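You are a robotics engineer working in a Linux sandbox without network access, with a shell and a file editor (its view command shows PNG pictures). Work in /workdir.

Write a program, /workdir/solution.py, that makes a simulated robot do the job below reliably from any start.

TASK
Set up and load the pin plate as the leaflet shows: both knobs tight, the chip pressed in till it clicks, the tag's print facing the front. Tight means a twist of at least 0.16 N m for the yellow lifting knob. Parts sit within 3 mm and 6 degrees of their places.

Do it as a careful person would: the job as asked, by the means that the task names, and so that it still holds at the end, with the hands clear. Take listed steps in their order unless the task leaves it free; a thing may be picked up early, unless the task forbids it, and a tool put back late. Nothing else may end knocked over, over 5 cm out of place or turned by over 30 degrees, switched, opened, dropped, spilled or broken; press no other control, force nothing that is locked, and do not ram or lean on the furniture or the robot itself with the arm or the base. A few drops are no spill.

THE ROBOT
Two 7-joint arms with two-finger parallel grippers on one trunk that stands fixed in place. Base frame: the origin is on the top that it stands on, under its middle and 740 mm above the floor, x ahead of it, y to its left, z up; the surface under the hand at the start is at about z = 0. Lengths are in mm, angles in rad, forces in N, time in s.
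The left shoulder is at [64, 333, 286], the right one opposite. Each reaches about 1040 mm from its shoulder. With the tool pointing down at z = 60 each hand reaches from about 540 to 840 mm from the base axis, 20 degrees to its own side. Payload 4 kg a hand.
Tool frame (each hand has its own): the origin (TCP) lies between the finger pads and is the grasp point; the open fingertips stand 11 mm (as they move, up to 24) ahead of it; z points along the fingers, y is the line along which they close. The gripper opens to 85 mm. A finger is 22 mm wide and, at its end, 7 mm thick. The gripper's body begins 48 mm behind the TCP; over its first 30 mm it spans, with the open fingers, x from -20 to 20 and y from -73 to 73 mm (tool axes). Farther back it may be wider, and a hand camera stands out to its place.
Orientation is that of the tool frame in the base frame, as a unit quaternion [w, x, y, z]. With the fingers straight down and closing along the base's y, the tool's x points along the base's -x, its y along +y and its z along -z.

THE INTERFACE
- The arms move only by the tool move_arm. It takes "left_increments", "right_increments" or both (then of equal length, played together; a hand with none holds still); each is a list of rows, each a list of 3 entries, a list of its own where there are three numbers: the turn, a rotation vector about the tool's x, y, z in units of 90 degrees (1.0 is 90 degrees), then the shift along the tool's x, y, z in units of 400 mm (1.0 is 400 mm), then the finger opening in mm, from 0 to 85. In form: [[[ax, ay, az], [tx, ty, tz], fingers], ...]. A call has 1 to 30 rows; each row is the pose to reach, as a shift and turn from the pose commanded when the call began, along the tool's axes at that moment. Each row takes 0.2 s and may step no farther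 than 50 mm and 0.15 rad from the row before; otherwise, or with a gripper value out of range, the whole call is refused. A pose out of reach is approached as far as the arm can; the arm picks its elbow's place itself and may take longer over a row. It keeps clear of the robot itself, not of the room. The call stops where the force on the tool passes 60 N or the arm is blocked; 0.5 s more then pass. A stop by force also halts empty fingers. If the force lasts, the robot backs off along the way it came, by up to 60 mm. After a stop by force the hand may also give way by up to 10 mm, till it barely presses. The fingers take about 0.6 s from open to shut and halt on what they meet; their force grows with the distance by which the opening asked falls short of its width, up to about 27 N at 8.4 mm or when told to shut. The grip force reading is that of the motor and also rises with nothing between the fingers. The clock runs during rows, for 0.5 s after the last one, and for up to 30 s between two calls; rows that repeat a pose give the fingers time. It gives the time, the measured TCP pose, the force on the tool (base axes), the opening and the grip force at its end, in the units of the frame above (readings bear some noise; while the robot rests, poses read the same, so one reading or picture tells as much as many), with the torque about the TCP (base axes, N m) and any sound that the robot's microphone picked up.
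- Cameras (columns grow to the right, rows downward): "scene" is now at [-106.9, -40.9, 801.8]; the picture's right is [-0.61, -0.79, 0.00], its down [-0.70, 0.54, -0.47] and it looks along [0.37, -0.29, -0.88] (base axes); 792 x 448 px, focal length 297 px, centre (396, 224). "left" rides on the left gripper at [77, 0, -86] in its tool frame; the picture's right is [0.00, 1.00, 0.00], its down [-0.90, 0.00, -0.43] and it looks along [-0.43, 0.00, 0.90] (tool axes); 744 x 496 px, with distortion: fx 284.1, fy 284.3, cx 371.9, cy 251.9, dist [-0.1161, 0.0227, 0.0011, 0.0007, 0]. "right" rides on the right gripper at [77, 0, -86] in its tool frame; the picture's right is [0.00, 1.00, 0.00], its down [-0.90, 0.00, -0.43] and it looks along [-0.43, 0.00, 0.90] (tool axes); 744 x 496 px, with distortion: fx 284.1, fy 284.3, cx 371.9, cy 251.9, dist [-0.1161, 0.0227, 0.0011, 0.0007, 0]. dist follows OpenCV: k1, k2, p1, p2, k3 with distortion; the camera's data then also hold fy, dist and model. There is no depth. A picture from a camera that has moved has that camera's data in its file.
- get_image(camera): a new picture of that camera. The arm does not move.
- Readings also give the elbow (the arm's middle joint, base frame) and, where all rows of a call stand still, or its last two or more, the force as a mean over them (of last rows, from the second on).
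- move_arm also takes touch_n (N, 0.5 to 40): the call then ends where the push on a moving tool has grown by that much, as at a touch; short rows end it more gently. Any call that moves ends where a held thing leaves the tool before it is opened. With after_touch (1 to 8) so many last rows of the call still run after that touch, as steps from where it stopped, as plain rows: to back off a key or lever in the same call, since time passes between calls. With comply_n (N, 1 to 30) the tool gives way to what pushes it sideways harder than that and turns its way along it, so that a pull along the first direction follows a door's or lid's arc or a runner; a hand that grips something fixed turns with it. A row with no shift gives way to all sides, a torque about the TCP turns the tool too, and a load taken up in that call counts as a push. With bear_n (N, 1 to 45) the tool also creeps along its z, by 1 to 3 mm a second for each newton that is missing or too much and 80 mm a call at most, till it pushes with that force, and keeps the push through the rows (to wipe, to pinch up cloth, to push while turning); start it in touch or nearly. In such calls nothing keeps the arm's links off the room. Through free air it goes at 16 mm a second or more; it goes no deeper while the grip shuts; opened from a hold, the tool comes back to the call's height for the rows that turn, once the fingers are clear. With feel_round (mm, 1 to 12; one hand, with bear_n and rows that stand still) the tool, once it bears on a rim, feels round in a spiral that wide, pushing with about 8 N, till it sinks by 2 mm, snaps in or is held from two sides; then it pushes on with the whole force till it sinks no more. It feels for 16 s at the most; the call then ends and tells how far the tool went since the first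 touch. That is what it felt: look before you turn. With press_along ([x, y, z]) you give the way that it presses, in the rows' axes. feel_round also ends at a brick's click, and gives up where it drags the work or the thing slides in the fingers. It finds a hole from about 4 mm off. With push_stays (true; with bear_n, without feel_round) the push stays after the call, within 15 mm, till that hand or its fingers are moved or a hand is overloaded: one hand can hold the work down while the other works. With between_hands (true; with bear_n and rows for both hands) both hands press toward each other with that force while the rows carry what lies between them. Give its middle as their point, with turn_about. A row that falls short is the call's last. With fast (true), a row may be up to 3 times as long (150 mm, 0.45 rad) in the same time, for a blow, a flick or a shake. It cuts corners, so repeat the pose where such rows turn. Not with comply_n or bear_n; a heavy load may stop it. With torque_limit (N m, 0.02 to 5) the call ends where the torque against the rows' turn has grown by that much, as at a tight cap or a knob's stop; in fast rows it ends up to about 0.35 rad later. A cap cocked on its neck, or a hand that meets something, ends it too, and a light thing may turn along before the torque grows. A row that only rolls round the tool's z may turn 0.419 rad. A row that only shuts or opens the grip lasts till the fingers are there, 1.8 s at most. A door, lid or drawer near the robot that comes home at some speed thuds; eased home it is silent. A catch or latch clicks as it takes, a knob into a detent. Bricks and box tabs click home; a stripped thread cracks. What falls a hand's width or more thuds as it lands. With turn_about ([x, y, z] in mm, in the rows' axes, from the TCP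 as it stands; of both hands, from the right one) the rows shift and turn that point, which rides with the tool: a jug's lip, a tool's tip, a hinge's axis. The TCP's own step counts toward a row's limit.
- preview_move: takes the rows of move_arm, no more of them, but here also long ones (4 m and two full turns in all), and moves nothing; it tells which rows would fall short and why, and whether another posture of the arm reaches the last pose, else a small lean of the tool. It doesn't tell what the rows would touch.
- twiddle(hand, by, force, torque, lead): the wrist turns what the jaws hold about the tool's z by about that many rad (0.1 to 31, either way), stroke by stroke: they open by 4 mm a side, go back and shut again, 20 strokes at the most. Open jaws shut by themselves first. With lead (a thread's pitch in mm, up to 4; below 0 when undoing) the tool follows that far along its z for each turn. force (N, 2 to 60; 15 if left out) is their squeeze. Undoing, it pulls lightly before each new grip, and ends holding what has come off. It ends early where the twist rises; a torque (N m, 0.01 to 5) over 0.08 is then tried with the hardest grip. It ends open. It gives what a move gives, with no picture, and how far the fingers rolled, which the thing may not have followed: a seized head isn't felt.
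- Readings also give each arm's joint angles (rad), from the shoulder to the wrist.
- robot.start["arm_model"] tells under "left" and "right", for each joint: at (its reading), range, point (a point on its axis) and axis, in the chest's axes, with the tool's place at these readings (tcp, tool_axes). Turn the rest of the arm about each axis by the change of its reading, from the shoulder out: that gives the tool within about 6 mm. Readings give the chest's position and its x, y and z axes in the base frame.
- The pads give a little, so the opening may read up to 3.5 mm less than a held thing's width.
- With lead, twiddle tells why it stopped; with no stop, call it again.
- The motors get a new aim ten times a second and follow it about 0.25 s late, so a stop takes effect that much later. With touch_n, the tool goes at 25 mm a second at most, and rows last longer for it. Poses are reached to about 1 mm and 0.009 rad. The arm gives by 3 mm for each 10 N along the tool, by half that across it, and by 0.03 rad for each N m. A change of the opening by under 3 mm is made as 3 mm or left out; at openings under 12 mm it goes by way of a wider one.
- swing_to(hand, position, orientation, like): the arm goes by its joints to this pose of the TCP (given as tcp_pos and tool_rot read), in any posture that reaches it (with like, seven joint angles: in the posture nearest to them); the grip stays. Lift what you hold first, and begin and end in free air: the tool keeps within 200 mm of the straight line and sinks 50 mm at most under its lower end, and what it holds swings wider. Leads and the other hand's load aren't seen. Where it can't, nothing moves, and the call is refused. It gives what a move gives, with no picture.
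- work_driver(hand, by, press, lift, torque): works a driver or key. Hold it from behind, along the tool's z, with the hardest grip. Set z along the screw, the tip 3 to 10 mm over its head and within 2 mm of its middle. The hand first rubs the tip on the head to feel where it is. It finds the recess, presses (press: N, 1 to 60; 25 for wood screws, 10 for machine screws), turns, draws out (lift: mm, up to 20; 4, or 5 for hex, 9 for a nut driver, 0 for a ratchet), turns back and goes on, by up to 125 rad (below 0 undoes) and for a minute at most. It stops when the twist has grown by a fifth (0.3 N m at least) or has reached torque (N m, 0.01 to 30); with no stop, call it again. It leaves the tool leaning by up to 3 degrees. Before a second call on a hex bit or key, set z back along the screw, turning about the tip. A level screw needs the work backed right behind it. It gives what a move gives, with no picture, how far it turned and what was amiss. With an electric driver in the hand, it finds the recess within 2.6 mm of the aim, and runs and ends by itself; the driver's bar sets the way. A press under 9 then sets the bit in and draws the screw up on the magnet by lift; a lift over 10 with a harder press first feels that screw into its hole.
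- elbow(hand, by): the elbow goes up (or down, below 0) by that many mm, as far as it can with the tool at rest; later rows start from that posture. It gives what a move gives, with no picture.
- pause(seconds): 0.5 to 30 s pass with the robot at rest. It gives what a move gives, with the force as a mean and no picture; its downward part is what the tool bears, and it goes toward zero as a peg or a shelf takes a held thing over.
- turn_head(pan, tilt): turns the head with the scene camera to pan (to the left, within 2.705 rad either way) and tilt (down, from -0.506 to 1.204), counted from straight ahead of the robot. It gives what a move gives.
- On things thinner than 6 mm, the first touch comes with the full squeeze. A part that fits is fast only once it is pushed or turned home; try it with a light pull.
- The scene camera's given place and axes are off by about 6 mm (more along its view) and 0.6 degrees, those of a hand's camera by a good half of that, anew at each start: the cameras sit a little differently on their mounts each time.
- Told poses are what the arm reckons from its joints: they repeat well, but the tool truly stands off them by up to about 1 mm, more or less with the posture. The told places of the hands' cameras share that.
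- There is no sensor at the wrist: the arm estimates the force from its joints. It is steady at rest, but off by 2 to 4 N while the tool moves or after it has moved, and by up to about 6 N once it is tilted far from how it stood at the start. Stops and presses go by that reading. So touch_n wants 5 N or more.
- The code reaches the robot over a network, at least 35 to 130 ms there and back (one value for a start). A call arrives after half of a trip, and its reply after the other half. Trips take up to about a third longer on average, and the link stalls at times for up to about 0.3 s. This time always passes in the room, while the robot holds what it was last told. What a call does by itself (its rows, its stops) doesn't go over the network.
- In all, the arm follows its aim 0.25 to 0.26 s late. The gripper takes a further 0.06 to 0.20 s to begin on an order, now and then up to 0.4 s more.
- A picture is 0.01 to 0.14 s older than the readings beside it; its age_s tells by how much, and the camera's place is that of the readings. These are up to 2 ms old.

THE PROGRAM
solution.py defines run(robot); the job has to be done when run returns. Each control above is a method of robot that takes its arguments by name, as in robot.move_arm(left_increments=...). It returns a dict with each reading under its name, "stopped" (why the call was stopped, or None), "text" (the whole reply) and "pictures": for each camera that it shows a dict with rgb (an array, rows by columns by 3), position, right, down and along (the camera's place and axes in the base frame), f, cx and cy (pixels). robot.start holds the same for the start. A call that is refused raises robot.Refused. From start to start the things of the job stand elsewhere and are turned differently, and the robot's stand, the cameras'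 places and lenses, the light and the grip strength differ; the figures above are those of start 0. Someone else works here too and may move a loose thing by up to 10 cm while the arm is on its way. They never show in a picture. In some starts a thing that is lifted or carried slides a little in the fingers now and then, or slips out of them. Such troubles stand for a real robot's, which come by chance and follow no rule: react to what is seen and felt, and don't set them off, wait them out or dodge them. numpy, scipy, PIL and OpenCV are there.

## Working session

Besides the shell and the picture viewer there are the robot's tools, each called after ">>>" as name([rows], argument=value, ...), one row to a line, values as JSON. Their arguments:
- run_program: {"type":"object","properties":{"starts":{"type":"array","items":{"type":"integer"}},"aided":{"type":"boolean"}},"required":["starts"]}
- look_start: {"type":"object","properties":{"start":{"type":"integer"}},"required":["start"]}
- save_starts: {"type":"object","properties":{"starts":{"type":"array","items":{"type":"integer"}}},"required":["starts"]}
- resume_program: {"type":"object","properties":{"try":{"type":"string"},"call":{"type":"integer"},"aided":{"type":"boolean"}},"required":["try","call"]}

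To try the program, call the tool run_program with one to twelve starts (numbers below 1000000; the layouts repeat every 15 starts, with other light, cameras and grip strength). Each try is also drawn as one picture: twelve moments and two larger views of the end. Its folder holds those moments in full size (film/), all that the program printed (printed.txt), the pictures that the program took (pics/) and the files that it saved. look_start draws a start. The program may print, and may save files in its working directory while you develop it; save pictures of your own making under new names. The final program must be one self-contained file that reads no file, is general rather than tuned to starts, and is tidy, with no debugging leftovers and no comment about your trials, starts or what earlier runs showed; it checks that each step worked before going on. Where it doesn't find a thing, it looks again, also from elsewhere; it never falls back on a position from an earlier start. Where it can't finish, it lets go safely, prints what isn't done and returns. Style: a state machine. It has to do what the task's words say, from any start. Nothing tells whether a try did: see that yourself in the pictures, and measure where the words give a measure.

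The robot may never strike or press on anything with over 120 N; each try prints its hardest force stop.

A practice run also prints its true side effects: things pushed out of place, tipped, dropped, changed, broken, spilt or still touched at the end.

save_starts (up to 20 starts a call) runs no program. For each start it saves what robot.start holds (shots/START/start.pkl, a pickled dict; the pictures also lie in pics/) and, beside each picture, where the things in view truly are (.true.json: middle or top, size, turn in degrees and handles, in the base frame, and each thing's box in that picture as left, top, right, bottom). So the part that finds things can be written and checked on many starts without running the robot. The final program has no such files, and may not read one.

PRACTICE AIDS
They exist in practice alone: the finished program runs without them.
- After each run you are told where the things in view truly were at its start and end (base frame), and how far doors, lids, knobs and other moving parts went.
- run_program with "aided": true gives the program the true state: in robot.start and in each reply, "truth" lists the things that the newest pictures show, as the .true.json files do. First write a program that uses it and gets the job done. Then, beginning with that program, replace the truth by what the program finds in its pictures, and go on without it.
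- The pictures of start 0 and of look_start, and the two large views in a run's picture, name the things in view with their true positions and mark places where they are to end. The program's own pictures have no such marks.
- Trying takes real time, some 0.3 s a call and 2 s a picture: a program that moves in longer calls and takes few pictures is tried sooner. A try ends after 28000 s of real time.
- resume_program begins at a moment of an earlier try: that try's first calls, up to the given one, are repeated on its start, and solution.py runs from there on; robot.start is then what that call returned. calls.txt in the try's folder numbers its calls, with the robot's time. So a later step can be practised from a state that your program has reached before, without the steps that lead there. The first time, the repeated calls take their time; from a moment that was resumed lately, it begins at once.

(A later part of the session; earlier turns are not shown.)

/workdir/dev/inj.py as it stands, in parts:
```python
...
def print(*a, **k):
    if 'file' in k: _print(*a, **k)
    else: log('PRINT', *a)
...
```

```bash
cd /workdir && cat src/10_arm.py src/20_plan.py
```

```text
# -------------------------------------------------------------- kinematics

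class Arm:
    """Forward and inverse kinematics of one arm, for arrays of postures."""

    AXES = (2, 1, 2, 1, 2, 1, 2)
    FLANGE = np.diag([-1.0, -1.0, 1.0])

    def __init__(self, start, side):
        model = start["arm_model"][side]
        points = np.array(model["point"] + [model["tcp"]], float)
        axes = unit(np.array(model["axis"], float))
        for i, angle in enumerate(model["at"]):
            back = turn(-axes[i] * angle)
            points[i + 1:] = (points[i + 1:] - points[i]) @ back.T + points[i]
            axes[i + 1:] = axes[i + 1:] @ back.T
        points += start["chest position"]
        self.sign = np.round(axes[:, 1] + axes[:, 2])
        self.limits = np.array(model["range"], float)
        self.root = points[0]
        self.links = np.diff(points, axis=0)
        self.shoulder = vec(*points[0, :2], points[1, 2])
        self.upper, self.fore, self.hand = np.diff(points[[1, 3, 5, 7], 2])

    def forward(self, q):
        """The seven joints' places and the TCP (..., 8, 3), and the tool's axes."""
        angles = np.asarray(q) * self.sign
        frame = np.eye(3)
        points = [np.broadcast_to(self.root, angles.shape[:-1] + (3,))]
        for i, axis in enumerate(self.AXES):
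            frame = frame @ about(axis, angles[..., i])
            points.append(points[-1] + frame @ self.links[i])
        return np.stack(points, -2), frame @ self.FLANGE

    @staticmethod
    def _zyz(m, flip):
        return (np.arctan2(flip * m[..., 1, 2], flip * m[..., 0, 2]),
                flip * np.arccos(np.clip(m[..., 2, 2], -1, 1)),
                np.arctan2(flip * m[..., 2, 1], -flip * m[..., 2, 0]))

    def inverse(self, pos, axes, style):
        """Postures for tool poses, and whether each reaches its pose. A style
        is (swivel of the elbow, sign of joint 2, sign of joint 6)."""
        swivel, shoulder_flip, wrist_flip = np.moveaxis(np.asarray(style), -1, 0)
        wrist = pos - self.hand * axes[..., 2]
        aim = wrist
        for _ in range(3):
            ahead, span = unit(aim - self.shoulder), norm(aim - self.shoulder)
            cosine = (span ** 2 - self.upper ** 2 - self.fore ** 2) / (2 * self.upper * self.fore)
            bend = np.arccos(np.clip(cosine, -1, 1))
            rise = np.arctan2(self.fore * np.sin(bend), self.upper + self.fore * np.cos(bend))
            across = unit(np.cross(UP, ahead))
            over = np.cross(ahead, across)
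            c, s = np.cos(swivel)[..., None], np.sin(swivel)[..., None]
            y = c * across - s * over
            z = np.cos(rise)[..., None] * ahead + np.sin(rise)[..., None] * (c * over + s * across)
            upper = np.stack([np.cross(y, z), y, z], -1)
            rest = np.swapaxes(upper @ about(1, bend), -1, -2) @ axes @ self.FLANGE
            q = np.stack(self._zyz(upper, shoulder_flip) + (bend,) + self._zyz(rest, wrist_flip), -1)
            q = q * self.sign
            miss = pos - self.forward(q)[0][..., 7, :]
            aim = aim + miss
        return q, norm(miss) < 2.0

    def rolled(self, q, angle):
        """Postures with the tool rolled about its own z."""
        return q + np.eye(7)[6] * self.sign[6] * angle

    def slack(self, q):
        """How far each joint is from its nearer end."""
        return np.minimum(q - self.limits[:, 0], self.limits[:, 1] - q)

    def balls(self, q):
        """Balls that cover the moving links: (..., n, 3) middles, and their radii."""
        p = self.forward(q)[0]
        spans = ((1, 3, (0.3, 0.45, 0.6, 0.75, 0.9, 1.0), 56), (3, 5, (0.2, 0.4, 0.6, 0.8, 1.0), 50),
                 (5, 6, (0.25, 0.5, 0.75), 42))
        middles = [p[..., a, :] * (1 - t) + p[..., b, :] * t for a, b, ts, _ in spans for t in ts]
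        return np.stack(middles, -2), np.array([r for _, _, ts, r in spans for _ in ts], float)


def fingertip(opening):
    """How far the fingertips stand ahead of the TCP at an opening."""
    link = 57.0
    return 24.0 - link + np.sqrt(link ** 2 - max(opening / 2 - 6.0, 0.0) ** 2)


def hand_balls(opening):
    """Balls (x, y, z, radius) that cover the gripper and its cameras, in the tool frame."""
    tip, half = fingertip(opening), opening / 2
    knee = vec(53 + 0.12 * opening, -68 - 0.28 * opening)
    balls = []
    for s in (-1, 1):
        balls += [(x, s * (half + 3.5), tip - back, 3.9) for x in (-7.7, 7.7) for back in (3.3, 12, 21, 30)]
        balls += [(0, s * (half + 8), tip - back, 6.5) for back in (12, 23, 34)]
        for x in (-9, 9):
            balls += [(x, s * (half + out), tip - 46, 10) for out in (8, 22)] + [(x, s * (half / 2 + 10), tip / 2 - 52, 11)]
            for t in (0.5, 1.0):
                y, z = vec(half + 24, tip - 50) * (1 - t) + knee * t
                balls.append((x, s * y, z, 12))
        balls += [(0, s * 12, -68, 20), (0, s * 22, -92, 23), (83, s * 8, -103, 22), (62, s * 26, -160, 25)]
    balls += [(0, 0, z, 39) for z in (-132, -165)] + [(55, 0, -120, 14), (-41, 0, -92, 16), (-41, 0, -114, 16)]
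    return np.array(balls, float)


def carry(balls, pos, axes):
    """The middles of tool-frame balls at tool poses: (..., n, 3)."""
    return pos[..., None, :] + balls[:, :3] @ np.swapaxes(axes, -1, -2)


class Obstacles:
    """Upright cylinders, boxes and capsules that the arm has to stay out of."""

    def __init__(self):
        self.posts, self.boxes, self.capsules = [], [], []

    def post(self, place, radius, top):
        self.posts.append((place[0], place[1], radius, top))

    def box(self, middle, half, axes):
        self.boxes.append((np.asarray(middle, float), np.asarray(half, float), axes))

    def capsule(self, a, b, radius):
        self.capsules.append((np.asarray(a, float), np.asarray(b, float), radius))

    def gap(self, middles, radii):
        """The least distance from each set of balls (..., n, 3) to anything."""
        gap = np.full(middles.shape[:-1], 1e3)
        if self.posts:
            posts = np.array(self.posts)
            low = middles[..., 2] - radii < posts[:, 3].max() + 30
            p = middles[low][:, None, :]
            out = np.hypot(p[..., 0] - posts[:, 0], p[..., 1] - posts[:, 1]) - posts[:, 2]
            over = p[..., 2] - posts[:, 3]
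            d = np.hypot(np.maximum(out, 0), np.maximum(over, 0)) + np.minimum(np.maximum(out, over), 0)
            gap[low] = np.minimum(gap[low], d.min(-1))
        for middle, half, axes in self.boxes:
            out = np.abs((middles - middle) @ axes) - half
            gap = np.minimum(gap, norm(np.maximum(out, 0)) + np.minimum(out.max(-1), 0))
        for a, b, radius in self.capsules:
            gap = np.minimum(gap, segment_gap(middles, a, b) - radius)
        return (gap - radii).min(-1)


def segment_gap(points, a, b):
    """Distance from points to the segment a-b."""
    t = np.clip(((points - a) * (b - a)).sum(-1) / np.maximum(((b - a) ** 2).sum(-1), 1e-9), 0, 1)
    return norm(points - a - t[..., None] * (b - a))


# ---------------------------------------------------------------- planning

# The robot keeps its hands this far from each arm's column, and reckons with a bulge at the back of the wrist.
COLUMN_RADIUS = 61.0
LINK_RADIUS = 60.0
WRIST_BULGE = np.array([(-47.0, 0, -145, 20)])
# Close to the right arm's base there is work that needs the elbow fully bent.
LEAST_SLACK = vec(0.04, 0.04, 0.04, 0.0, 0.04, 0.04, 0.04)
# A load is carried low and over the bench: the TCP stays between these corners.
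CARRY_SPACE = vec(-110, -860, 0), vec(385, 170, 210)
STYLES = np.array([(swivel, s2, s6) for swivel in np.radians([-50, -32, -16, 0, 16, 32, 50])
                   for s2 in (1, -1) for s6 in (1, -1)])


class Planner:
    """Chooses postures and clear joint paths for one arm, in a given state of the room."""

    def __init__(self, arm, columns, fixtures, things, travel_height):
        self.arm, self.columns, self.fixtures, self.things, self.travel_height = arm, columns, fixtures, things, travel_height
        self.random = np.random.default_rng(0)

    def hand_gap(self, pos, axes, balls):
        balls = np.r_[balls, WRIST_BULGE]
        middles = carry(balls, pos, axes)
        return np.minimum(self.things.gap(middles, balls[:, 3]), self.columns.gap(middles, balls[:, 3]))

    def fits(self, pos, axes, balls):
        """Whether the hand touches nothing at these poses."""
        return (self.hand_gap(pos, axes, balls) > 0.5) & (self.fixtures.gap(carry(balls, pos, axes), balls[:, 3]) > 0.3)

    def solid(self, points):
        return np.min([each.gap(points[..., None, :], 0.0) for each in (self.columns, self.fixtures, self.things)], 0) < 0

    def link_gap(self, q):
        middles, radii = self.arm.balls(q)
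        joints, axes = self.arm.forward(q)
        gap = np.minimum(self.things.gap(middles, radii), self.fixtures.gap(middles, radii))
        gap = np.minimum(gap, self.columns.gap(middles[..., 7:, :], radii[7:]))
        rough = np.array([(0, 0, -20, 45), (0, 45, -75, 30), (0, -45, -75, 30), (83, 0, -103, 26), (62, 0, -160, 45)])
        own = segment_gap(carry(rough, joints[..., 7, :], axes), joints[..., 1:2, :], joints[..., 3:4, :])
        return np.minimum(gap, (own - rough[:, 3] - LINK_RADIUS).min(-1))

    def postures(self, pos, axes, balls, rise=0.0, roll=0.0):
        """Ways to hold the tool at any of the poses given, to `roll` it there, and to lift it straight
        up by `rise`. Gives each way's cost, the index of its pose, and its posture at the top."""
        heights = np.linspace(0, rise, 3 if rise else 1)
        gaps = [self.hand_gap(pos + h * UP, axes, balls) for h in np.linspace(0, rise, 6 if rise else 1)]
        gaps += [self.hand_gap(pos, axes @ about(2, angle), balls) - 5 for angle in np.linspace(0, roll, 13 if roll else 0)]
        gap = np.min(gaps, 0)
        free = (gap > 0.5) & self.fits(pos, axes, balls)
        pose, style = (grid.ravel() for grid in np.meshgrid(np.flatnonzero(free), np.arange(len(STYLES))))
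        cost = 0.12 * np.maximum(12 - gap[pose], 0) + 0.5 * np.abs(STYLES[style, 0]) + 0.2 * (STYLES[style, 2] < 0)
        q = below = np.zeros((0, 7))
        for h in heights:
            if not len(pose):
                return cost, pose, q[:0]
            q, good = self.arm.inverse(pos[pose] + h * UP, axes[pose], STYLES[style])
            slack = np.minimum(self.arm.slack(q), self.arm.slack(self.arm.rolled(q, roll)))
            good &= (slack > LEAST_SLACK).all(-1) & (q[:, 3] > 0.25) & (np.abs(q[:, 2]) < 1.9) & (np.abs(q[:, 5]) > 0.12)
            if h:
                good &= np.abs(q - below).max(-1) < 0.7
            pose, style, cost, q, slack = pose[good], style[good], cost[good], q[good], slack[good]
            links = self.link_gap(q)
            strain = (np.interp(slack, (0, 0.05, 0.3), (4, 0.75, 0)).sum(-1) + 3 * np.maximum(0.45 - np.abs(q[:, 5]), 0)
                      + 2 * np.maximum(0.7 - q[:, 3], 0) + 0.03 * np.maximum(30 - links, 0))
            good = links > 3
            pose, style, cost, q = pose[good], style[good], (cost + strain / len(heights))[good], q[good]
            below = q
        return cost, pose, q

    def _room(self, q, balls, loaded):
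        joints, axes = self.arm.forward(q)
        pos = joints[..., 7, :]
        height = (carry(balls, pos, axes)[..., 2] - balls[:, 3]).min(-1)
        inside = np.minimum(pos - CARRY_SPACE[0], CARRY_SPACE[1] - pos).min(-1) + (0 if loaded else 1e3)
        return np.stack([self.hand_gap(pos, axes, balls), self.link_gap(q), height - self.travel_height + 12, inside + 12], -1)

    def path(self, start, goal, balls, loaded):
        """Postures to pass through, so that each straight joint move between them is clear, or None.
        Branches of clear moves grow from both ends till two of them meet."""
        ends = self._room(np.array([start, goal]), balls, loaded)

        def clear(a, b):
            q = np.linspace(a, b, int(np.abs(b - a).max() / 0.06) + 3)
            need = np.full((len(q), 4), 12.0)
            for end, room in zip((start, goal), ends):
                need = np.minimum(need, room - 2 + 25 * np.abs(q - end).max(-1)[:, None])
            return (self._room(q, balls, loaded) >= need).all()

        if clear(start, goal):
            return [goal]
        low, high = self.arm.limits[:, 0] + 0.1, self.arm.limits[:, 1] - 0.1
        trees, ways = ([[start]], [[goal]]), []
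        for attempt in range(3000):
            own, other = trees[attempt % 2], trees[1 - attempt % 2]
            stray = self.random.normal(0, min(0.15 + attempt / 200, 0.9), 7) * vec(1, 0.7, 0.7, 0.9, 0.8, 0.8, 0.6)
            aim = np.clip(start + self.random.uniform(-0.1, 1.1) * (goal - start) + stray, low, high)
            branch = min(own, key=lambda branch: norm(branch[-1] - aim))
            via = branch[-1] + (aim - branch[-1]) * self.random.uniform(0.3, 1)
            if self._room(via[None], balls, loaded).min() < 16 or not clear(branch[-1], via):
                continue
            own.append(branch + [via])
            facing = min(other, key=lambda branch: norm(branch[-1] - via))
            if clear(via, facing[-1]):
                way = own[-1] + facing[::-1]
                ways.append(shortened(way if own is trees[0] else way[::-1], clear))
            if ways and len(ways) + attempt / 100 > 6:
                return min(ways, key=lambda way: (norm(np.diff(way, axis=0)) + 0.3).sum())[1:]
        return None


def shortened(way, clear):
    """A list of postures without those that a clear move can skip."""
    if len(way) < 3:
        return way
    farthest = next((i for i in range(len(way) - 1, 1, -1) if clear(way[0], way[i])), 1)
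    return way[:1] + shortened(way[farthest:], clear)


def travel_cost(a, b):
    change = np.abs(a - b)
    return 0.35 * change.max(-1) + 0.08 * change.sum(-1)
```

```bash
cd /workdir && cat > solution.py <<'E'
def run(robot):
    print(robot.start.get('text'))
    print({k:v for k,v in robot.start.items() if k not in ('pictures','arm_model','text','truth')})
    r=robot.get_image(camera='scene')
    r=robot.get_image(camera='right')
    r=robot.turn_head(pan=-1.5,tilt=1.2)
    r=robot.get_image(camera='scene')
    r=robot.get_image(camera='left')
E
cat src/30_hand.py src/46_bench.py
```

```text
# ------------------------------------------------------------------ motion

class Hand:
    """One arm of the robot, moved by absolute tool poses."""

    def __init__(self, robot, readings, side):
        self.robot, self.readings, self.side = robot, readings, side
        self.arm = Arm(robot.start, side)
        self.asked = min(self.opening, 85.0)
        self.aim = self.pos, self.axes
        self.heard = ""

    def _read(self, name):
        return self.readings[f"{self.side}_{name}"]

    @property
    def pos(self):
        return np.array(self._read("tcp_pos"), float)

    @property
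    def axes(self):
        return Rotation.from_quat(np.roll(self._read("tool_rot"), -1)).as_matrix()

    @property
    def joints(self):
        return np.array(self._read("joint angles"), float)

    @property
    def force(self):
        return np.array(self._read("contact_force"), float)

    @property
    def opening(self):
        return float(self._read("opening"))

    @property
    def twist(self):
        """The torque against turning clockwise, seen from above."""
        return float(self._read("ft_torque")[2])

    def call(self, control, **arguments):
        try:
            reply = getattr(self.robot, control)(**arguments)
        except self.robot.Refused as refusal:
            raise Setback(f"{control} was refused: {refusal}") from refusal
        self.readings.update(reply)
        self.heard += str(reply.get("heard", ""))
        return reply

    def rows(self, poses):
        pos, axes = self.aim
        return [[(turn_of(axes.T @ a) / (np.pi / 2)).tolist(), (axes.T @ (p - pos) / 400).tolist(), self.asked]
                for p, a in poses]

    def follow(self, poses, **options):
        """Passes through tool poses, one row each. Rows count from the pose last
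        commanded, so `aim` has to keep step with that."""
        start = self.aim[0]
        reply = self.call("move_arm", **{f"{self.side}_increments": self.rows(poses)}, **options)
        self.aim = poses[-1]
        if "row's line" in (reply["stopped"] or ""):
            way = unit(poses[-1][0] - start)
            self.aim = start + way * (way @ (self.pos - start)), poses[-1][1]
        elif reply["stopped"] or "bear_n" in options or "out of reach" in reply["text"]:
            self.aim = self.pos, self.axes
        return reply

    def line(self, pos=None, axes=None, step=30.0):
        """Poses on a straight way from the present aim; what is left out stays as it is."""
        start, frame = self.aim
        shift = np.zeros(3) if pos is None else pos - start
        spin = np.zeros(3) if axes is None else turn_of(axes @ frame.T)
        count = int(min(max(norm(shift) / step, norm(spin) / 0.12) + 1, 28))
        return [(start + share * shift, turn(share * spin) @ frame) for share in np.arange(1, count + 1) / count]

    def move(self, pos=None, axes=None, step=30.0):
        self._expect_no_stop(self.follow(self.line(pos, axes, step)))

    def touch(self, pos, axes=None, force=8.0):
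        """Goes gently toward a pose. True if it met something on the way."""
        reply = self.follow(self.line(pos, axes, 4.0), touch_n=force)
        if "row's line" in (reply["stopped"] or ""):
            return True
        self._expect_no_stop(reply)
        return False

    def bear_down(self, force, rows, **options):
        """Presses straight down for some rows. Gives why the call stopped, if it did."""
        down = (self.aim[1].T @ -UP).tolist()
        return self.follow([self.aim] * rows, bear_n=force, press_along=down, **options)["stopped"]

    def push(self, most):
        """Presses straight down by small steps, giving way to the side, till something
        snaps or the force passes `most`. Then it eases off where it stands."""
        for _ in range(20):
            if "snap" in self.heard or self.force[2] > most:
                break
            self.move(self.aim[0] + 0.25 * self.force * (1, 1, 0) - 2 * UP)
        self.move(self.pos)

    def follows(self, *shifts):
        """How far the last of these shifts truly moves the hand. It then goes back the way it came."""
        start = self.pos
        for shift in shifts:
            before = self.pos
            self.move(start + shift, step=2)
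        moved = norm(self.pos - before)
        self.move(start + shifts[0], step=2)
        self.move(start, step=2)
        return moved

    def rolling(self, angle, sink=0.0):
        """Poses that roll an upright tool clockwise as seen from above, and lower it by `sink`."""
        pos, axes = self.aim
        shares = np.linspace(0, 1, int(abs(angle) / 0.4) + 2)[1:]
        return [(pos - share * sink * UP, axes @ about(2, share * angle)) for share in shares]

    def roll(self, angle, sink=0.0):
        self._expect_no_stop(self.follow(self.rolling(angle, sink)))

    def can_roll(self, angle):
        reply = self.robot.preview_move(**{f"{self.side}_increments": self.rows(self.rolling(angle))})
        return "every row is in reach" in reply["text"]

    def grip(self, opening):
        self.asked = float(np.clip(opening, 0, 85))
        self.follow([self.aim] * 2)

    def _expect_no_stop(self, reply):
        if reply["stopped"] or "out of reach" in reply["text"]:
            raise Setback(f"the {self.side} arm fell short: {reply['stopped'] or 'out of reach'}")

    def swing(self, q, splits=4):
        """Goes straight to a posture; in halves where the robot refuses the whole, or
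        where the tool would swing so wide or so low that it would choose a way of its own."""
        way = self.arm.forward(np.linspace(self.joints, q, 21))[0][:, 7]
        wide = segment_gap(way, way[0], way[-1]).max() > 110 or way[:, 2].min() < way[[0, -1], 2].min() - 25
        if (wide and splits) or not self._swung(q):
            if not splits:
                raise Setback(f"the {self.side} arm may not swing there")
            self.swing((self.joints + q) / 2, splits - 1)
            self.swing(q, splits - 1)

    def _swung(self, q):
        joints, axes = self.arm.forward(q)
        try:
            reply = self.call("swing_to", hand=self.side, position=joints[7].tolist(), like=q.tolist(),
                              orientation=np.roll(Rotation.from_matrix(axes).as_quat(), 1).tolist())
        except Setback:
            return False
        miss = np.inf if reply["stopped"] else norm(self.pos - joints[7])
        self.aim = (joints[7], axes) if miss < 3 else (self.pos, self.axes)
        if miss > 15:
            raise Setback(f"the {self.side} arm did not arrive: {reply['stopped']}")
        return True

    def balls(self):
        """Balls (x, y, z, radius) that cover the column, the arm and the hand as they stand."""
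        column = [(*self.arm.shoulder[:2], z, 50) for z in range(110, 320, 30)]
        hand = hand_balls(self.opening)
        return np.r_[column, np.c_[self.arm.balls(self.joints)], np.c_[carry(hand, self.pos, self.axes), hand[:, 3]]]

    def capsules(self, q):
        """The arm in a posture, as an obstacle for the other one."""
        p, axes = self.arm.forward(q)
        camera = p[7] + axes @ vec(70, 0, -130)
        return [(p[1], p[3], 70), (p[3], p[5], LINK_RADIUS), (p[5], p[6], 65), (p[6], p[7], 90), (camera, camera, 65)]


# ------------------------------------------------ the bench and the leaflet

MAP_STEP = 2.0
LEAFLET_LEAN, LEAFLET_LENGTH = np.radians(27), 320.0


def wooden(red, blue, light):
    return (np.abs(red) < 0.09) & (np.abs(blue) < 0.14) & (light > -0.8)


def leaflet_box(edge, yaw, half_width):
    """The leaflet as a box that leans back from the middle of its lower edge."""
    axes = about(2, yaw) @ about(1, -LEAFLET_LEAN)
    return edge + axes @ vec(-70, 0, LEAFLET_LENGTH / 2), (70, half_width, LEAFLET_LENGTH / 2), axes


class Bench:
    """A map of the bench top: where a part may be, where it is bare, and where the leaflet stands."""

    def __init__(self, views, plate, columns):
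        self.points = grid(*WORK_AREA, MAP_STEP, plate.origin[2])
        wood = share(views, plate, self.points, wooden)
        top = np.zeros(wood.shape, np.uint8)
        solid = cv2.erode((wood > 0.4).astype(np.uint8), np.ones((3, 3), np.uint8))
        cv2.fillConvexPoly(top, cv2.convexHull(cv2.findNonZero(solid)), 1)
        self.open = top > 0
        for column in columns:
            self.open &= norm(self.points[..., :2] - column[:2]) > 48
        self.leaflet = self._find_leaflet(wood > 0.15)
        if self.leaflet:
            edge, yaw, half_width = self.leaflet
            local = (self.points - edge) @ about(2, yaw)
            self.open &= (local[..., 0] > 0) | (np.abs(local[..., 1]) > half_width)
        bare = np.pad((wood > 0.4) & self.open & (plate.floor(self.points) == plate.origin[2]), 1).astype(np.uint8)
        self.room = MAP_STEP * cv2.distanceTransform(cv2.medianBlur(bare, 5) * np.pad(top, 1), cv2.DIST_L2, 5)[1:-1, 1:-1]

    def _find_leaflet(self, wood):
        """The longest straight border with wood before it and none behind: its middle, yaw and half length."""
        middle = self.points[0, wood.shape[1] // 2]
        best = 200.0, None
        for yaw in np.radians(np.arange(-20, 20.5, 0.5)):
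            strip = middle + grid((0, -600), (220, 600), MAP_STEP, 0.0) @ about(2, yaw).T
            cells = np.moveaxis((strip[..., :2] - WORK_AREA[0]) / MAP_STEP, -1, 0)
            seen = map_coordinates(wood.astype(np.float32), cells, order=1, cval=1.0)
            border = (seen[4:] - seen[:-4]) * (cells[0, :-4] > 0)
            row = border.sum(-1).argmax()
            if MAP_STEP * border[row].sum() > best[0]:
                runs, _ = label(cv2.blur(seen[max(row - 3, 0)][None], (5, 1))[0] < 0.5)
                along = strip[row + 2, runs == np.bincount(runs, border[row] * (runs > 0)).argmax()]
                best = MAP_STEP * border[row].sum(), (along.mean(0), yaw, norm(along[-1] - along[0]) / 2 + 8)
        return best[1]

    def bare_spots(self, parts):
        """Roomy places, well apart, to set a part down on."""
        room = self.room.copy()
        for part in parts:
            room = np.minimum(room, norm(self.points[..., :2] - part.middle[:2]) - part.kind.length / 2).astype(np.float32)
        spots = []
        while room.max() > 38:
            i, j = np.unravel_index(room.argmax(), room.shape)
            cv2.circle(room, (int(j), int(i)), int(70 / MAP_STEP), 0, -1)
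            spots.append(self.points[i, j])
        return spots
```

>>> resume_program(try="040_start120", call=582, aided=false)

```text
start 120: the program ran to its end; ended at 1112 s after 5 calls; force stops 0; side effects: none; picture: runs/041_start120/film.png
truly, at the start (base frame, mm): nest pin middle [286.0, -668.0, 25.0], turned 90.0 degrees; nest pin middle [286.0, -632.0, 25.0], turned 90.0 degrees; nest pin middle [250.0, -668.0, 25.0], turned 90.0 degrees; nest pin middle [286.0, -148.0, 25.0], turned 90.0 degrees; nest pin middle [286.0, -112.0, 25.0], turned 90.0 degrees; nest pin middle [250.0, -148.0, 25.0], turned 90.0 degrees; nest pin middle [250.0, -632.0, 25.0], turned 90.0 degrees; nest pin middle [214.0, -668.0, 25.0], turned 90.0 degrees; nest pin middle [214.0, -632.0, 25.0], turned 90.0 degrees; nest pin middle [250.0, -112.0, 25.0], turned 90.0 degrees; nest pin middle [214.0, -148.0, 25.0], turned 90.0 degrees; nest pin middle [214.0, -112.0, 25.0], turned 90.0 degrees; brass billet middle [343.0, -739.0, 30.0], turned 109.0 degrees; aluminium billet middle [286.0, 40.0, 30.0], turned -28.0 degrees; aluminium billet middle [-38.0, -703.0, 30.0], turned 36.0 degrees; brass billet middle [344.0, -316.0, 30.0], turned 36.0 degrees
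truly, at the end (base frame, mm): nest pin middle [165.0, -318.0, 29.0], turned 90.0 degrees; nest pin middle [131.0, -338.0, 29.0], turned 60.0 degrees; nest pin middle [140.0, -417.0, 29.0], turned 65.0 degrees; nest pin middle [275.0, -338.0, 29.0], turned 104.0 degrees; nest pin middle [223.0, -442.0, 29.0], turned 90.0 degrees; nest pin middle [231.0, -313.0, 29.0], turned 90.0 degrees; nest pin middle [166.0, -358.0, 29.0], turned 15.0 degrees; nest pin middle [140.0, -467.0, 29.0], turned 107.0 degrees; nest pin middle [182.0, -442.0, 29.0], turned 60.0 degrees; nest pin middle [232.0, -363.0, 29.0], turned 135.0 degrees; nest pin middle [257.0, -422.0, 29.0], turned 90.0 degrees; nest pin middle [257.0, -462.0, 29.0], turned 15.0 degrees; brass billet middle [343.0, -739.0, 30.0], turned 109.0 degrees; aluminium billet middle [286.0, 40.0, 30.0], turned -28.0 degrees; brass billet middle [344.0, -316.0, 30.0], turned 36.0 degrees; green order tag middle [333.0, -434.0, 2.0], turned -90.0 degrees
clock: 1110.1
left_tcp_pos: [406.2, 413.5, 333.9]
left_tool_rot: [0.0, -0.086, 0.996, 0.0]
left_contact_force: [-0.2, -0.7, 1.6]
left_ft_torque: [0.0, -0.01, -0.05]
left_opening: 84.7
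left_gripper_force: 0.0
left_joint angles: [1.759, -0.429, 1.564, 1.681, 0.431, 1.473, 2.728]
left_elbow: [103.1, 494.1, 670.9]
right_tcp_pos: [102.7, -515.0, 53.0]
right_tool_rot: [0.37, -0.001, 0.929, -0.005]
right_contact_force: [-0.3, 1.5, -2.4]
right_ft_torque: [-0.13, -0.62, -0.34]
right_opening: 0.0
right_gripper_force: 23.4
right_joint angles: [-2.611, 0.819, -0.387, 2.501, -0.674, 0.466, -0.178]
right_elbow: [-205.7, -478.9, 574.9]
right joints allow a turn about the tool's z of: [3.491, -4.887]
the right upper arm leant on something, up to 74 N
chest position: [-0.1, -0.0, 285.9]
chest axes: [[1.0, 0.0, 0.0], [0.0, 1.0, 0.0], [0.0, 0.0, 1.0]]
head pan, tilt: [-0.934, 1.028]
hardest press of base, trunk or arm so far: 80 N
stops so far: 3
stopped in row 22 (right hand): the arm was blocked (upper arm on something outside); the commanded pose is now the measured one
{'stopped': 'stopped in row 22 (right hand): the arm was blocked (upper arm on something outside); the commanded pose is now the measured one', 'clock': 1110.1, 'left_tcp_pos': [406.2, 413.5, 333.9], 'left_tool_rot': [0.0, -0.086, 0.996, 0.0], 'left_contact_force': [-0.2, -0.7, 1.6], 'left_ft_torque': [0.0, -0.01, -0.05], 'left_opening': 84.7, 'left_gripper_force': 0.0, 'left_joint angles': [1.759, -0.429, 1.564, 1.681, 0.431, 1.473, 2.728], 'left_elbow': [103.1, 494.1, 670.9], 'right_tcp_pos': [102.7, -515.0, 53.0], 'right_tool_rot': [0.37, -0.001, 0.929, -0.005], 'right_contact_force': [-0.3, 1.5, -2.4], 'right_ft_torque': [-0.13, -0.62, -0.34], 'right_opening': 0.0, 'right_gripper_force': 23.4, 'right_joint angles': [-2.611, 0.819, -0.387, 2.501, -0.674, 0.466, -0.178], 'right_elbow': [-205.7, -478.9, 574.9], "right joints allow a turn about the tool's z of": [3.491, -4.887], 'the right upper arm leant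 on something, up to 74 N': '', 'chest position': [-0.1, -0.0, 285.9], 'chest axes': [[1.0, 0.0, 0.0], [0.0, 1.0, 0.0], [0.0, 0.0, 1.0]], 'head pan, tilt': [-0.934, 1.028], 'hardest press of base, trunk or arm so far': '80 N', 'stops so far': 3, 'stopped in row 22 (right hand)': 'the arm was blocked (upper arm on something outside); the commanded pose is now the measured one'}
```

```bash
cd /workdir && cp dev/sol_039.py solution.py; ls runs/041_start120/pics; grep -c "leant" runs/*/log.txt | grep -v ":0" ; echo; grep -h -o "hardest press[^|]*" runs/*/log.txt | sort | uniq -c | sort -rn | head; ls runs/*/log.txt | wc -l; grep -h "leant" runs/*/log.txt | cut -c1-400 | head -20; cat src/50_cell.py
```

```text
635_scene.json
635_scene.png
636_right.json
636_right.png
638_scene.json
638_scene.png
639_left.json
639_left.png
runs/023_start69/log.txt:3
runs/028_start45/log.txt:2
runs/028_start63/log.txt:1

     58 hardest press of base, trunk or arm so far: 89 N 
     19 hardest press of base, trunk or arm so far: 70 N 
     18 hardest press of base, trunk or arm so far: 39 N
138
    146 t306 swing r   pos [ 256.2 -572.4   93.4] F [ 1.4  1.2 -1.8] T [-0.2  -0.24 -0.07] op 85.2 gf 0.0 q [-2.42  1.05 -0.98  2.52 -1.69  0.08  2.29] stopped (right hand): the arm was blocked (upper arm on something outside); the commanded pose is now the measured one the right upper arm leant on something, up to 91 N | hardest press of base, trunk or arm so far: 89 N | stops so far: 1
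    147 t306 move_ r 4  pos [ 256.8 -570.7   95.2] F [ 1.6  1.  -0.9] T [-0.1  -0.06 -0.08] op 85.2 gf 0.1 q  stopped in row 2 (right hand): the arm was blocked (upper arm on something outside); the commanded pose is now the measured one the right upper arm leant on something, up to 87 N | hardest press of base, trunk or arm so far: 89 N | stops so far: 2
    148 t308 move_ r 3  pos [ 267.8 -570.4   95.3] F [-1.2  0.6 -1.2] T [-0.06 -0.37 -0.08] op 85.2 gf 0.1 q  stopped in row 2 (right hand): the arm was blocked (upper arm on something outside); the commanded pose is now the measured one the right upper arm leant on something, up to 77 N | hardest press of base, trunk or arm so far: 89 N | stops so far: 3
    182 t399 move_ r 2 {'bear_n': 12, 'feel_round': 4} pos [ 111.4 -511.2   57.7] F [ 1.4 -1.3 -0.8] T [ 0.15 -0.06  0.4 ] op 49.9 gf 41.7 q [-2.65  0.84 -0.44  2.52  2.48 -0.45 -0.2 ] stopped in row 2 (right hand): the arm was blocked (upper arm on something outside); the commanded pose is now the measured one the right tool went since the first touch: [-0.3, 0.4, 0.7] | the right upper arm leant
    183 t400 move_ r 2  pos [ 111.4 -511.2   57.7] F [ 0.7 -1.5 -0.7] T [ 0.12 -0.02  0.36] op 61.6 gf 0.0 q   the right upper arm leant on something, up to 6 N | hardest press of base, trunk or arm so far: 70 N | stops so far: 1
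    158 t341 move_ r 22 {'touch_n': 8.0} pos [ 109.  -512.4   56.9] F [ 0.1 -1.2  1.3] T [-0.07  0.26  0.08] op 50.1 gf 28.0 q [-2.65  0.84 -0.45  2.5  -0.61  0.45 -0.26] stopped in row 22 (right hand): the force on the tool changed by as much as was asked; the commanded pose now lies on the row's line, as far along as the tool got the right upper arm leant on something, up to 39 N | hardest press
# ------------------------------------------- the robot, and what it knows

CAMERA = vec(77, 0, -86)
# A camera's place, and the tool's heading and lean in degrees.
PARKING = {"right": ((120, -770, 420), 270, 0), "left": ((330, 400, 420), 180, 0)}
LOOKOUTS = {
    "right": (((80, -660, 400), 180, 5), ((50, -570, 380), 250, 0), ((340, -400, 330), 350, 0),
              ((350, -230, 330), 20, -10), ((330, -480, 250), 300, -10), ((290, -700, 390), 330, 0)),
    "left": (((130, -110, 380), 180, 5), ((230, -280, 300), 230, 20), ((310, -60, 390), 330, 5)),
}
LEANS = np.radians(np.arange(-180, 180, 11.25))
TIP_LEANS = np.radians(np.arange(-40, 41, 5))
STROKE = np.pi


@dataclass
class Station:
    """A tool pose at a part or its place, and the posture that is `rise` above it."""
    cost: float
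    hand: Hand
    pos: np.ndarray
    axes: np.ndarray
    rise: float
    above: np.ndarray

    def cost_from(self, q):
        return self.cost + travel_cost(q, self.above)

    def resembles(self, other):
        return self.hand is other.hand and norm(self.pos - other.pos) < 25 and np.trace(self.axes.T @ other.axes) > 2.85


@dataclass
class Transfer:
    """One hand's way to take a part to a goal in one grip."""
    cost: float
    part: Part
    goal: Goal
    grasp: Grasp
    opening: float
    pick: Station
    place: Station
    setbacks: int = 0

    @property
    def gripped(self):
        return max(self.grasp.width - 4, 1) < self.pick.hand.opening < self.grasp.width + 2.5


@dataclass
class Drag:
    """A way to move a part along with the shut fingertips: on top of a round one, or behind a tag."""
    part: Part
    station: Station
    shift: np.ndarray


class Cell:
    """The two arms, and the room as last seen."""

    def __init__(self, robot):
        self.readings = dict(robot.start)
        self.hands = {side: Hand(robot, self.readings, side) for side in SIDES}
        self.mounts = {side: np.zeros(6) for side in SIDES}
        self.plate, self.bench = None, None
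        self.parts, self.shunned, self.drags, self.tried, self.holds = [], [], [], [], {}
        self.random = np.random.default_rng(0)
        self.parking = {side: self.viewpoint(hand, *PARKING[side], alone=True) for side, hand in self.hands.items()}

    def partner(self, hand):
        return self.hands[SIDES[1 - SIDES.index(hand.side)]]

    @property
    def travel_height(self):
        return max([60.0] + [part.span[1] for part in self.parts]) + 18

    def planner(self, hand, without=None, other=None):
        """A planner for one arm, with the other arm in the posture `other`."""
        columns, fixtures, things = Obstacles(), Obstacles(), Obstacles()
        for shoulder in (each.arm.shoulder for each in self.hands.values()):
            columns.capsule(shoulder * (1, 1, 0), shoulder, COLUMN_RADIUS)
        fixtures.box((70, 0, -50), (360, 1000, 50), np.eye(3))
        # The robot's mast and head, the wall, and the neighbouring job.
        things.post((0, 0), 52, 85)
        things.box((15, 0, 95), (68, 35, 22), np.eye(3))
        things.capsule((0, 0, 100), (-150, 0, 740), 35)
        things.capsule((-130, 0, 790), (-130, 0, 790), 110)
        things.box((-390, 0, 500), (100, 1500, 1000), np.eye(3))
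        things.box((70, 600, 0), (360, 600 - WORK_AREA[1][1], 150), np.eye(3))
        # Until the leaflet is found, the whole back of the bench is kept clear for it.
        things.box(*leaflet_box(*(self.bench and self.bench.leaflet or (vec(30, -400, 0), 0.0, 500))))
        if self.plate:
            for middle, half, top in BLOCKS:
                fixtures.box(self.plate.at(middle, 0), (*half, top), about(2, self.plate.yaw))
        for part in self.parts:
            if part is not without:
                part.block(things)
        if other is not None:
            for capsule in self.partner(hand).capsules(other):
                things.capsule(*capsule)
        return Planner(hand.arm, columns, fixtures, things, self.travel_height)

    # ---- going places

    def go(self, hand, q, balls, load=None):
        planner = self.planner(hand, load, self.partner(hand).joints)
        path = load and planner.path(hand.joints, q, balls, True) or planner.path(hand.joints, q, balls, False)
        if not path:
            raise Setback(f"the {hand.side} arm has no clear way")
        for posture in path:
            hand.swing(posture)

    def viewpoint(self, hand, camera, heading, lean, alone=False):
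        """An easy posture that has the hand's camera at a place, or None."""
        offsets = vec(-30, -20, -10, 0, 10, 20, 30)
        axes = tool_axes(np.radians(heading + offsets), np.radians(np.full(len(offsets), lean)))
        planner = self.planner(hand, other=None if alone else self.partner(hand).joints)
        cost, pose, q = planner.postures(vec(*camera) - axes @ CAMERA, axes, hand_balls(85))
        cost = cost + travel_cost(q, hand.joints) + 0.1 * np.maximum(np.abs(offsets[pose]) - 10, 0)
        easy = (q[:, 5] > 0) & (planner.link_gap(q) > 15) if len(q) else []
        return q[easy][cost[easy].argmin()] if np.any(easy) else None

    def park(self, hand):
        q = self.parking[hand.side]
        if norm(hand.arm.forward(q)[0][7] - hand.pos) > 10:
            self.go(hand, q, hand_balls(hand.opening))

    def arrive(self, station, opening):
        """Brings an empty hand over a station, with the other arm out of the way."""
        hand = station.hand
        self.park(self.partner(hand))
        hand.grip(opening)
        self.go(hand, station.above, hand_balls(opening))

    # ---- looking

    def picture(self, hand):
        """A view with its camera where the arm reckons it, so that what it shows is right for that arm."""
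        picture = hand.call("get_image", camera=hand.side)["pictures"][hand.side]
        return View(picture, hand.side, self.mounts[hand.side], np.r_[hand.balls(), self.partner(hand).balls()])

    def anchor(self, view):
        """Places a view's camera by those of the plate's holes that no part hides."""
        holes = self.plate.at(PLATE_HOLES[:, :2], PLATE_HOLES[:, 2])
        view.holes = spot_holes(view, self.plate, PLATE_HOLES[in_sight(holes, view.origin, self.parts, 7)], 3.0)
        settle(view, self.plate, self.mounts[view.side])
        return view

    def bias(self, hand, point):
        """How far the arm's own reckoning of a point on the plate is off, as its camera shows."""
        view = self.picture(hand)
        origin, axes = view.origin, view.axes
        self.anchor(view)
        return origin + axes @ view.axes.T @ (point - view.origin) - point

    def look_around(self, stray, focus):
        """Views of the whole work area, from places up to `stray` away
        from the usual lookouts, and from close around `focus` if it is given."""
        views = []
        for side, first in zip(SIDES, (0, 45)):
            hand = self.hands[side]
            self.park(self.partner(hand))
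            hand.grip(85)
            headings = range(first, 360, 90) if focus is not None else ()
            close = [(vec(*focus[:2], 220) + 85 * level(np.radians(heading)), heading, 0) for heading in headings]
            for camera, heading, lean in [*LOOKOUTS[side], *close]:
                away = stray * self.random.uniform(-1, 1, (6, 4)) * np.linspace(1, 0, 6)[:, None]
                options = (self.viewpoint(hand, camera + off[:3] * (1, 1, 0.4), heading + 0.6 * off[3], lean) for off in away)
                q = next((q for q in options if q is not None), None)
                if q is not None:
                    self.go(hand, q, hand_balls(85))
                    views.append(self.picture(hand))
        if not self.plate:
            self._find_plate(views)
        for view in views:
            view.correct(self.mounts[view.side])
            self.anchor(view)
        self.bench = Bench(views, self.plate, [np.zeros(3), self.hands["right"].arm.root])
        return views

    def _find_plate(self, views):
        matches = [(match_plate(view), len(view.holes[0])) for view in views]
        plate, holes = max(matches, key=lambda match: match[1], default=(None, 0))
        if not holes:
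            raise Setback("the plate is not in sight")
        plate, mounts = calibrate(views, plate, self.mounts)
        for view in views:
            view.correct(mounts[view.side])
            view.holes = spot_holes(view, plate, PLATE_HOLES, 3.0)
        if min(sum(len(view.holes[0]) for view in views if view.side == side) for side in SIDES) < 30:
            raise Setback("too few of the plate's holes are in sight")
        self.plate, self.mounts = calibrate(views, plate, mounts)

    # ---- planning the work

    def stations(self, hand, part, pos, axes, balls, rise, roll=0.0):
        """The ways to have a hand at any of these poses at a part, with the other arm parked.
        Those that resemble one which has failed cost more."""
        planner = self.planner(hand, part, self.parking[self.partner(hand).side])
        stations = [Station(cost, hand, pos[pose], axes[pose], rise, q)
                    for cost, pose, q in zip(*planner.postures(pos, axes, balls, rise, roll))]
        for station in stations:
            station.cost += 3 * sum(station.resembles(other) for other in self.shunned)
        return stations

    def tip_stations(self, part, point, width, opening, leans=(0.0,), roll=0.0):
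        """The ways to bring either hand's fingertips, as they stand at `width`, down to a point at a part; the easiest first."""
        options = []
        for hand, lean in itertools.product(self.hands.values(), leans):
            axes = tool_axes(HEADINGS, np.full(len(HEADINGS), lean))
            pos = point - axes @ vec(-PAD_HALF_WIDTH * np.sign(lean), 0, fingertip(width))
            for station in self.stations(hand, part, pos, axes, hand_balls(opening), self.travel_height + 4 - point[2], roll):
                options.append((station.cost_from(hand.joints) + 4 * abs(lean), station))
        return [station for _, station in sorted(options, key=lambda option: option[0])]

    def holding(self, hand, without, grasp, opening, spot, roll=0.0):
        """The stations at which a hand would hold a part at a spot. They are kept in `holds` till the room changes."""
        key = hand, without, opening, roll, *np.r_[grasp.part.foot, grasp.part.frame.flat, spot.foot, spot.frame.flat].round(2)
        if key not in self.holds:
            balls = np.r_[hand_balls(opening), hand_balls(grasp.width)]
            lowest = (spot.balls()[:, 2] - spot.balls()[:, 3]).min()
            self.holds[key] = self.stations(hand, without, *grasp.poses(spot), balls, self.travel_height + 2 - lowest, roll)
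        return self.holds[key]

    def grasps(self, part, goal, cramped):
        """The holds that suit a part both where it is and at a goal."""
        stands = (part, self.plate.floor(part.middle)), (goal.entry if goal.screwed else goal.place, goal.ground)
        if part.leaning and part.kind is not TAG and goal.depth > 5:
            return []
        # A tag is taken by its edges if it lies or is to be laid down, and else by its faces.
        by_faces = not (part.lying or goal.place.lying)
        headings = vec(0, np.pi) + np.pi / 2 * by_faces if part.kind is TAG else (0.0,)
        frames = [tool_axes(heading, lean).T for lean in ([0.0] if goal.screwed else LEANS) for heading in headings]
        if cramped and not part.on_end:
            frames += [tool_axes(0.0, lean).T @ about(0, end) for lean in LEANS for end in (-np.pi / 2, np.pi / 2)]
        return [grasp for frame in frames for grasp in make_grasps(part.kind, frame, stands, cramped)]

    def plan(self, parts, goal, cramped=False):
        """The easiest transfer of any of these parts to a goal in one grip, or None."""
        offers = []
        for part in parts:
            for grasp, play in itertools.product(self.grasps(part, goal, cramped), (12, 6, 4) if cramped else (12, 6)):
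                leans = vec(*(grasp.poses(spot)[1][0, 2, 0] for spot in (part, goal.entry)))
                handicap = 0.6 * np.abs(leans).sum() + 1.5 * max(-leans[0], 0) + 0.15 * grasp.shy + 0.15 * (12 - play)
                offers += [(handicap, part, grasp, grasp.width + play, hand) for hand in self.hands.values()]
        best, least = None, np.inf
        for handicap, part, grasp, opening, hand in sorted(offers, key=lambda offer: offer[0]):
            if handicap + 0.5 > least:
                break
            if len(parts) == 1 and not self.holding(hand, part, grasp, opening, part):
                continue
            in_the_way = part if norm(part.middle - goal.place.middle) < 100 else None
            places = self.holding(hand, in_the_way, grasp, opening, goal.entry, goal.screwed * STROKE / 2)
            hopeful = places and handicap + 0.5 + min(place.cost for place in places) < least
            picks = hopeful and self.holding(hand, part, grasp, opening, part)
            if not picks:
                continue
            starts, ends = (np.array([station.above for station in stations]) for stations in (picks, places))
            costs = np.add.outer([pick.cost_from(hand.joints) for pick in picks], [place.cost for place in places])
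            costs += handicap + travel_cost(starts[:, None], ends)
            if costs.min() < least:
                i, j = np.unravel_index(costs.argmin(), costs.shape)
                best, least = Transfer(costs.min(), part, goal, grasp, opening, picks[i], places[j]), costs.min()
        return best

    def halts(self, part, upright):
        """Free places where a part can be left, upright or on its side: in a rack, or on the bench, well in reach.
        It is not laid down again at any of the `tried` places."""
        kind, root = part.kind, self.hands["right"].arm.root
        others = [other for other in self.parts if other is not part]
        for rack in rack_places(self.plate):
            if rack.place.kind is kind and not any(overlap(rack.place, other) for other in others):
                if upright:
                    yield rack
                elif kind is TAG:
                    for side in (-np.pi / 2, np.pi / 2):
                        yield Goal(0, rack.place.moved(UP, side * rack.place.frame[:, 0]), rack.ground)
        if upright and kind is TAG:
            return
        tipped = about(1, -np.copysign(np.pi / 2, part.frame[2, 0]))
        frames, height = ([np.eye(3)], kind.length / 2) if upright else (about(2, np.arange(4) * np.pi / 2) @ tipped, kind.radius)
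        spots = self.bench.bare_spots(others if upright else others + self.tried)
        spots.sort(key=lambda spot: abs(norm(spot - root) - 330) + 0.6 * abs(spot[0] - 220))
        for spot, frame in itertools.product(spots[:8], frames):
            yield Goal(0, centred(kind, spot + height * UP, frame), spot[2])

    @contextmanager
    def supposing(self, part, *instead):
        """Lets plans be made as if the part were elsewhere, or gone."""
        kept = self.parts, self.holds
        self.parts, self.holds = [other for other in self.parts if other is not part] + list(instead), {}
        try:
            yield
        finally:
            self.parts, self.holds = kept

    def relay(self, part, goal):
        """The first of up to three transfers that bring a part to a goal, or None."""
        def leads_on(halt, goals):
            with self.supposing(part, halt.place):
                return any(self.plan([halt.place], onward) for onward in goals)

        stands = list(itertools.islice((halt for halt in self.halts(part, True) if leads_on(halt, [goal])), 4))
        sides = list(self.halts(part, False)) if stands else []
        for cramped, halt in itertools.product((False, True), stands + sides):
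            first = self.plan([part], halt, cramped)
            if first and (halt in stands or leads_on(halt, [goal, *stands])):
                return first
        return None

    def ways_out(self, part, planner):
        """Level shifts that would leave a lying part with more room around it, the best first.
        None goes the way of an earlier drag that left it where it was."""
        cloud = grid(part.middle - 56, part.middle + 56, 2.0, part.middle[2]).reshape(-1, 3)
        below = cloud * (1, 1, 0) + (part.middle[2] - part.kind.radius + 1.5) * UP
        body, around = below[part.contains(cloud, -1.0)], below[part.contains(cloud, 18)]
        shares = np.linspace(0, 1, 13)[:, None, None]

        def crowd(shift):
            """How hemmed in the part is once it has moved so far: by things around it, and by the arm's column."""
            column = planner.columns.gap((part.middle + shift)[None], 0.0)
            return planner.solid(around + shift).mean() + 0.003 * max(70 - column, 0)

        failed = [unit(drag.shift) for drag in self.drags if norm(drag.part.middle - part.middle) < 5]
        ways = [way for way in level(HEADINGS) if all(way @ other < 0.9 for other in failed)]
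        options, now = [], crowd(np.zeros(3))
        for length, way in itertools.product((14, 28, 42, 56, 80), ways):
            # A round part rolls, and so follows only half of what the fingers do across it.
            shift = length * way
            across = (shift - part.axis * (part.axis @ shift)) * (1, 1, 0) * (part.kind is not TAG)
            moved, end = shift - across / 2, part.middle + shift
            inside = (end > CARRY_SPACE[0]).all() and (end < CARRY_SPACE[1]).all()
            cost = crowd(moved) + 0.0003 * length
            if norm(across) < 15 and inside and self.plate.floor(end) == self.plate.floor(part.middle) and cost < now - 0.01:
                touching = planner.solid(body + shares * moved).sum(-1)
                options += [(cost, shift)] * int(touching.max() <= touching[0])
        return [shift for _, shift in sorted(options, key=lambda option: option[0])]

    def drag(self, part):
        """The best drag that the fingers have room for, or None."""
        planner, stations = self.planner(self.hands["right"], part), None
        for shift in self.ways_out(part, planner)[:15] if part.lying else ():
            if part.kind is TAG:
                back = unit(-shift) * (((part.balls()[:, :3] - part.middle) @ unit(-shift)).max() + 20)
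                point = vec(*(part.middle + back)[:2], self.plate.floor(part.middle) + 1.5)
                stations, shift = self.tip_stations(None, point, 0, 0, TIP_LEANS[::2]), shift + 8 * unit(shift)
            elif stations is None:
                stations = self.tip_stations(part, vec(*part.middle[:2], part.span[1]), 0, 0, TIP_LEANS)
            for station in stations[:200]:
                if planner.fits(np.linspace(station.pos, station.pos + shift, 13), station.axes, hand_balls(0)).all():
                    return Drag(part, station, shift)
        return None

    def make_room(self, part, goal, movable):
        """A transfer that takes away one of the `movable` parts which keeps the fingers from this one, or None."""
        near = sorted(movable, key=lambda other: norm(other.middle - part.middle) - other.kind.radius)
        for other in [other for other in near if other is not part and norm(other.middle - part.middle) < 90][:4]:
            with self.supposing(other):
                helps = self.relay(part, goal)
            for halt in self.halts(other, True) if helps else ():
                transfer = norm(halt.place.middle - part.middle) > 100 and self.plan([other], halt)
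                if transfer:
                    return transfer
        return None
```

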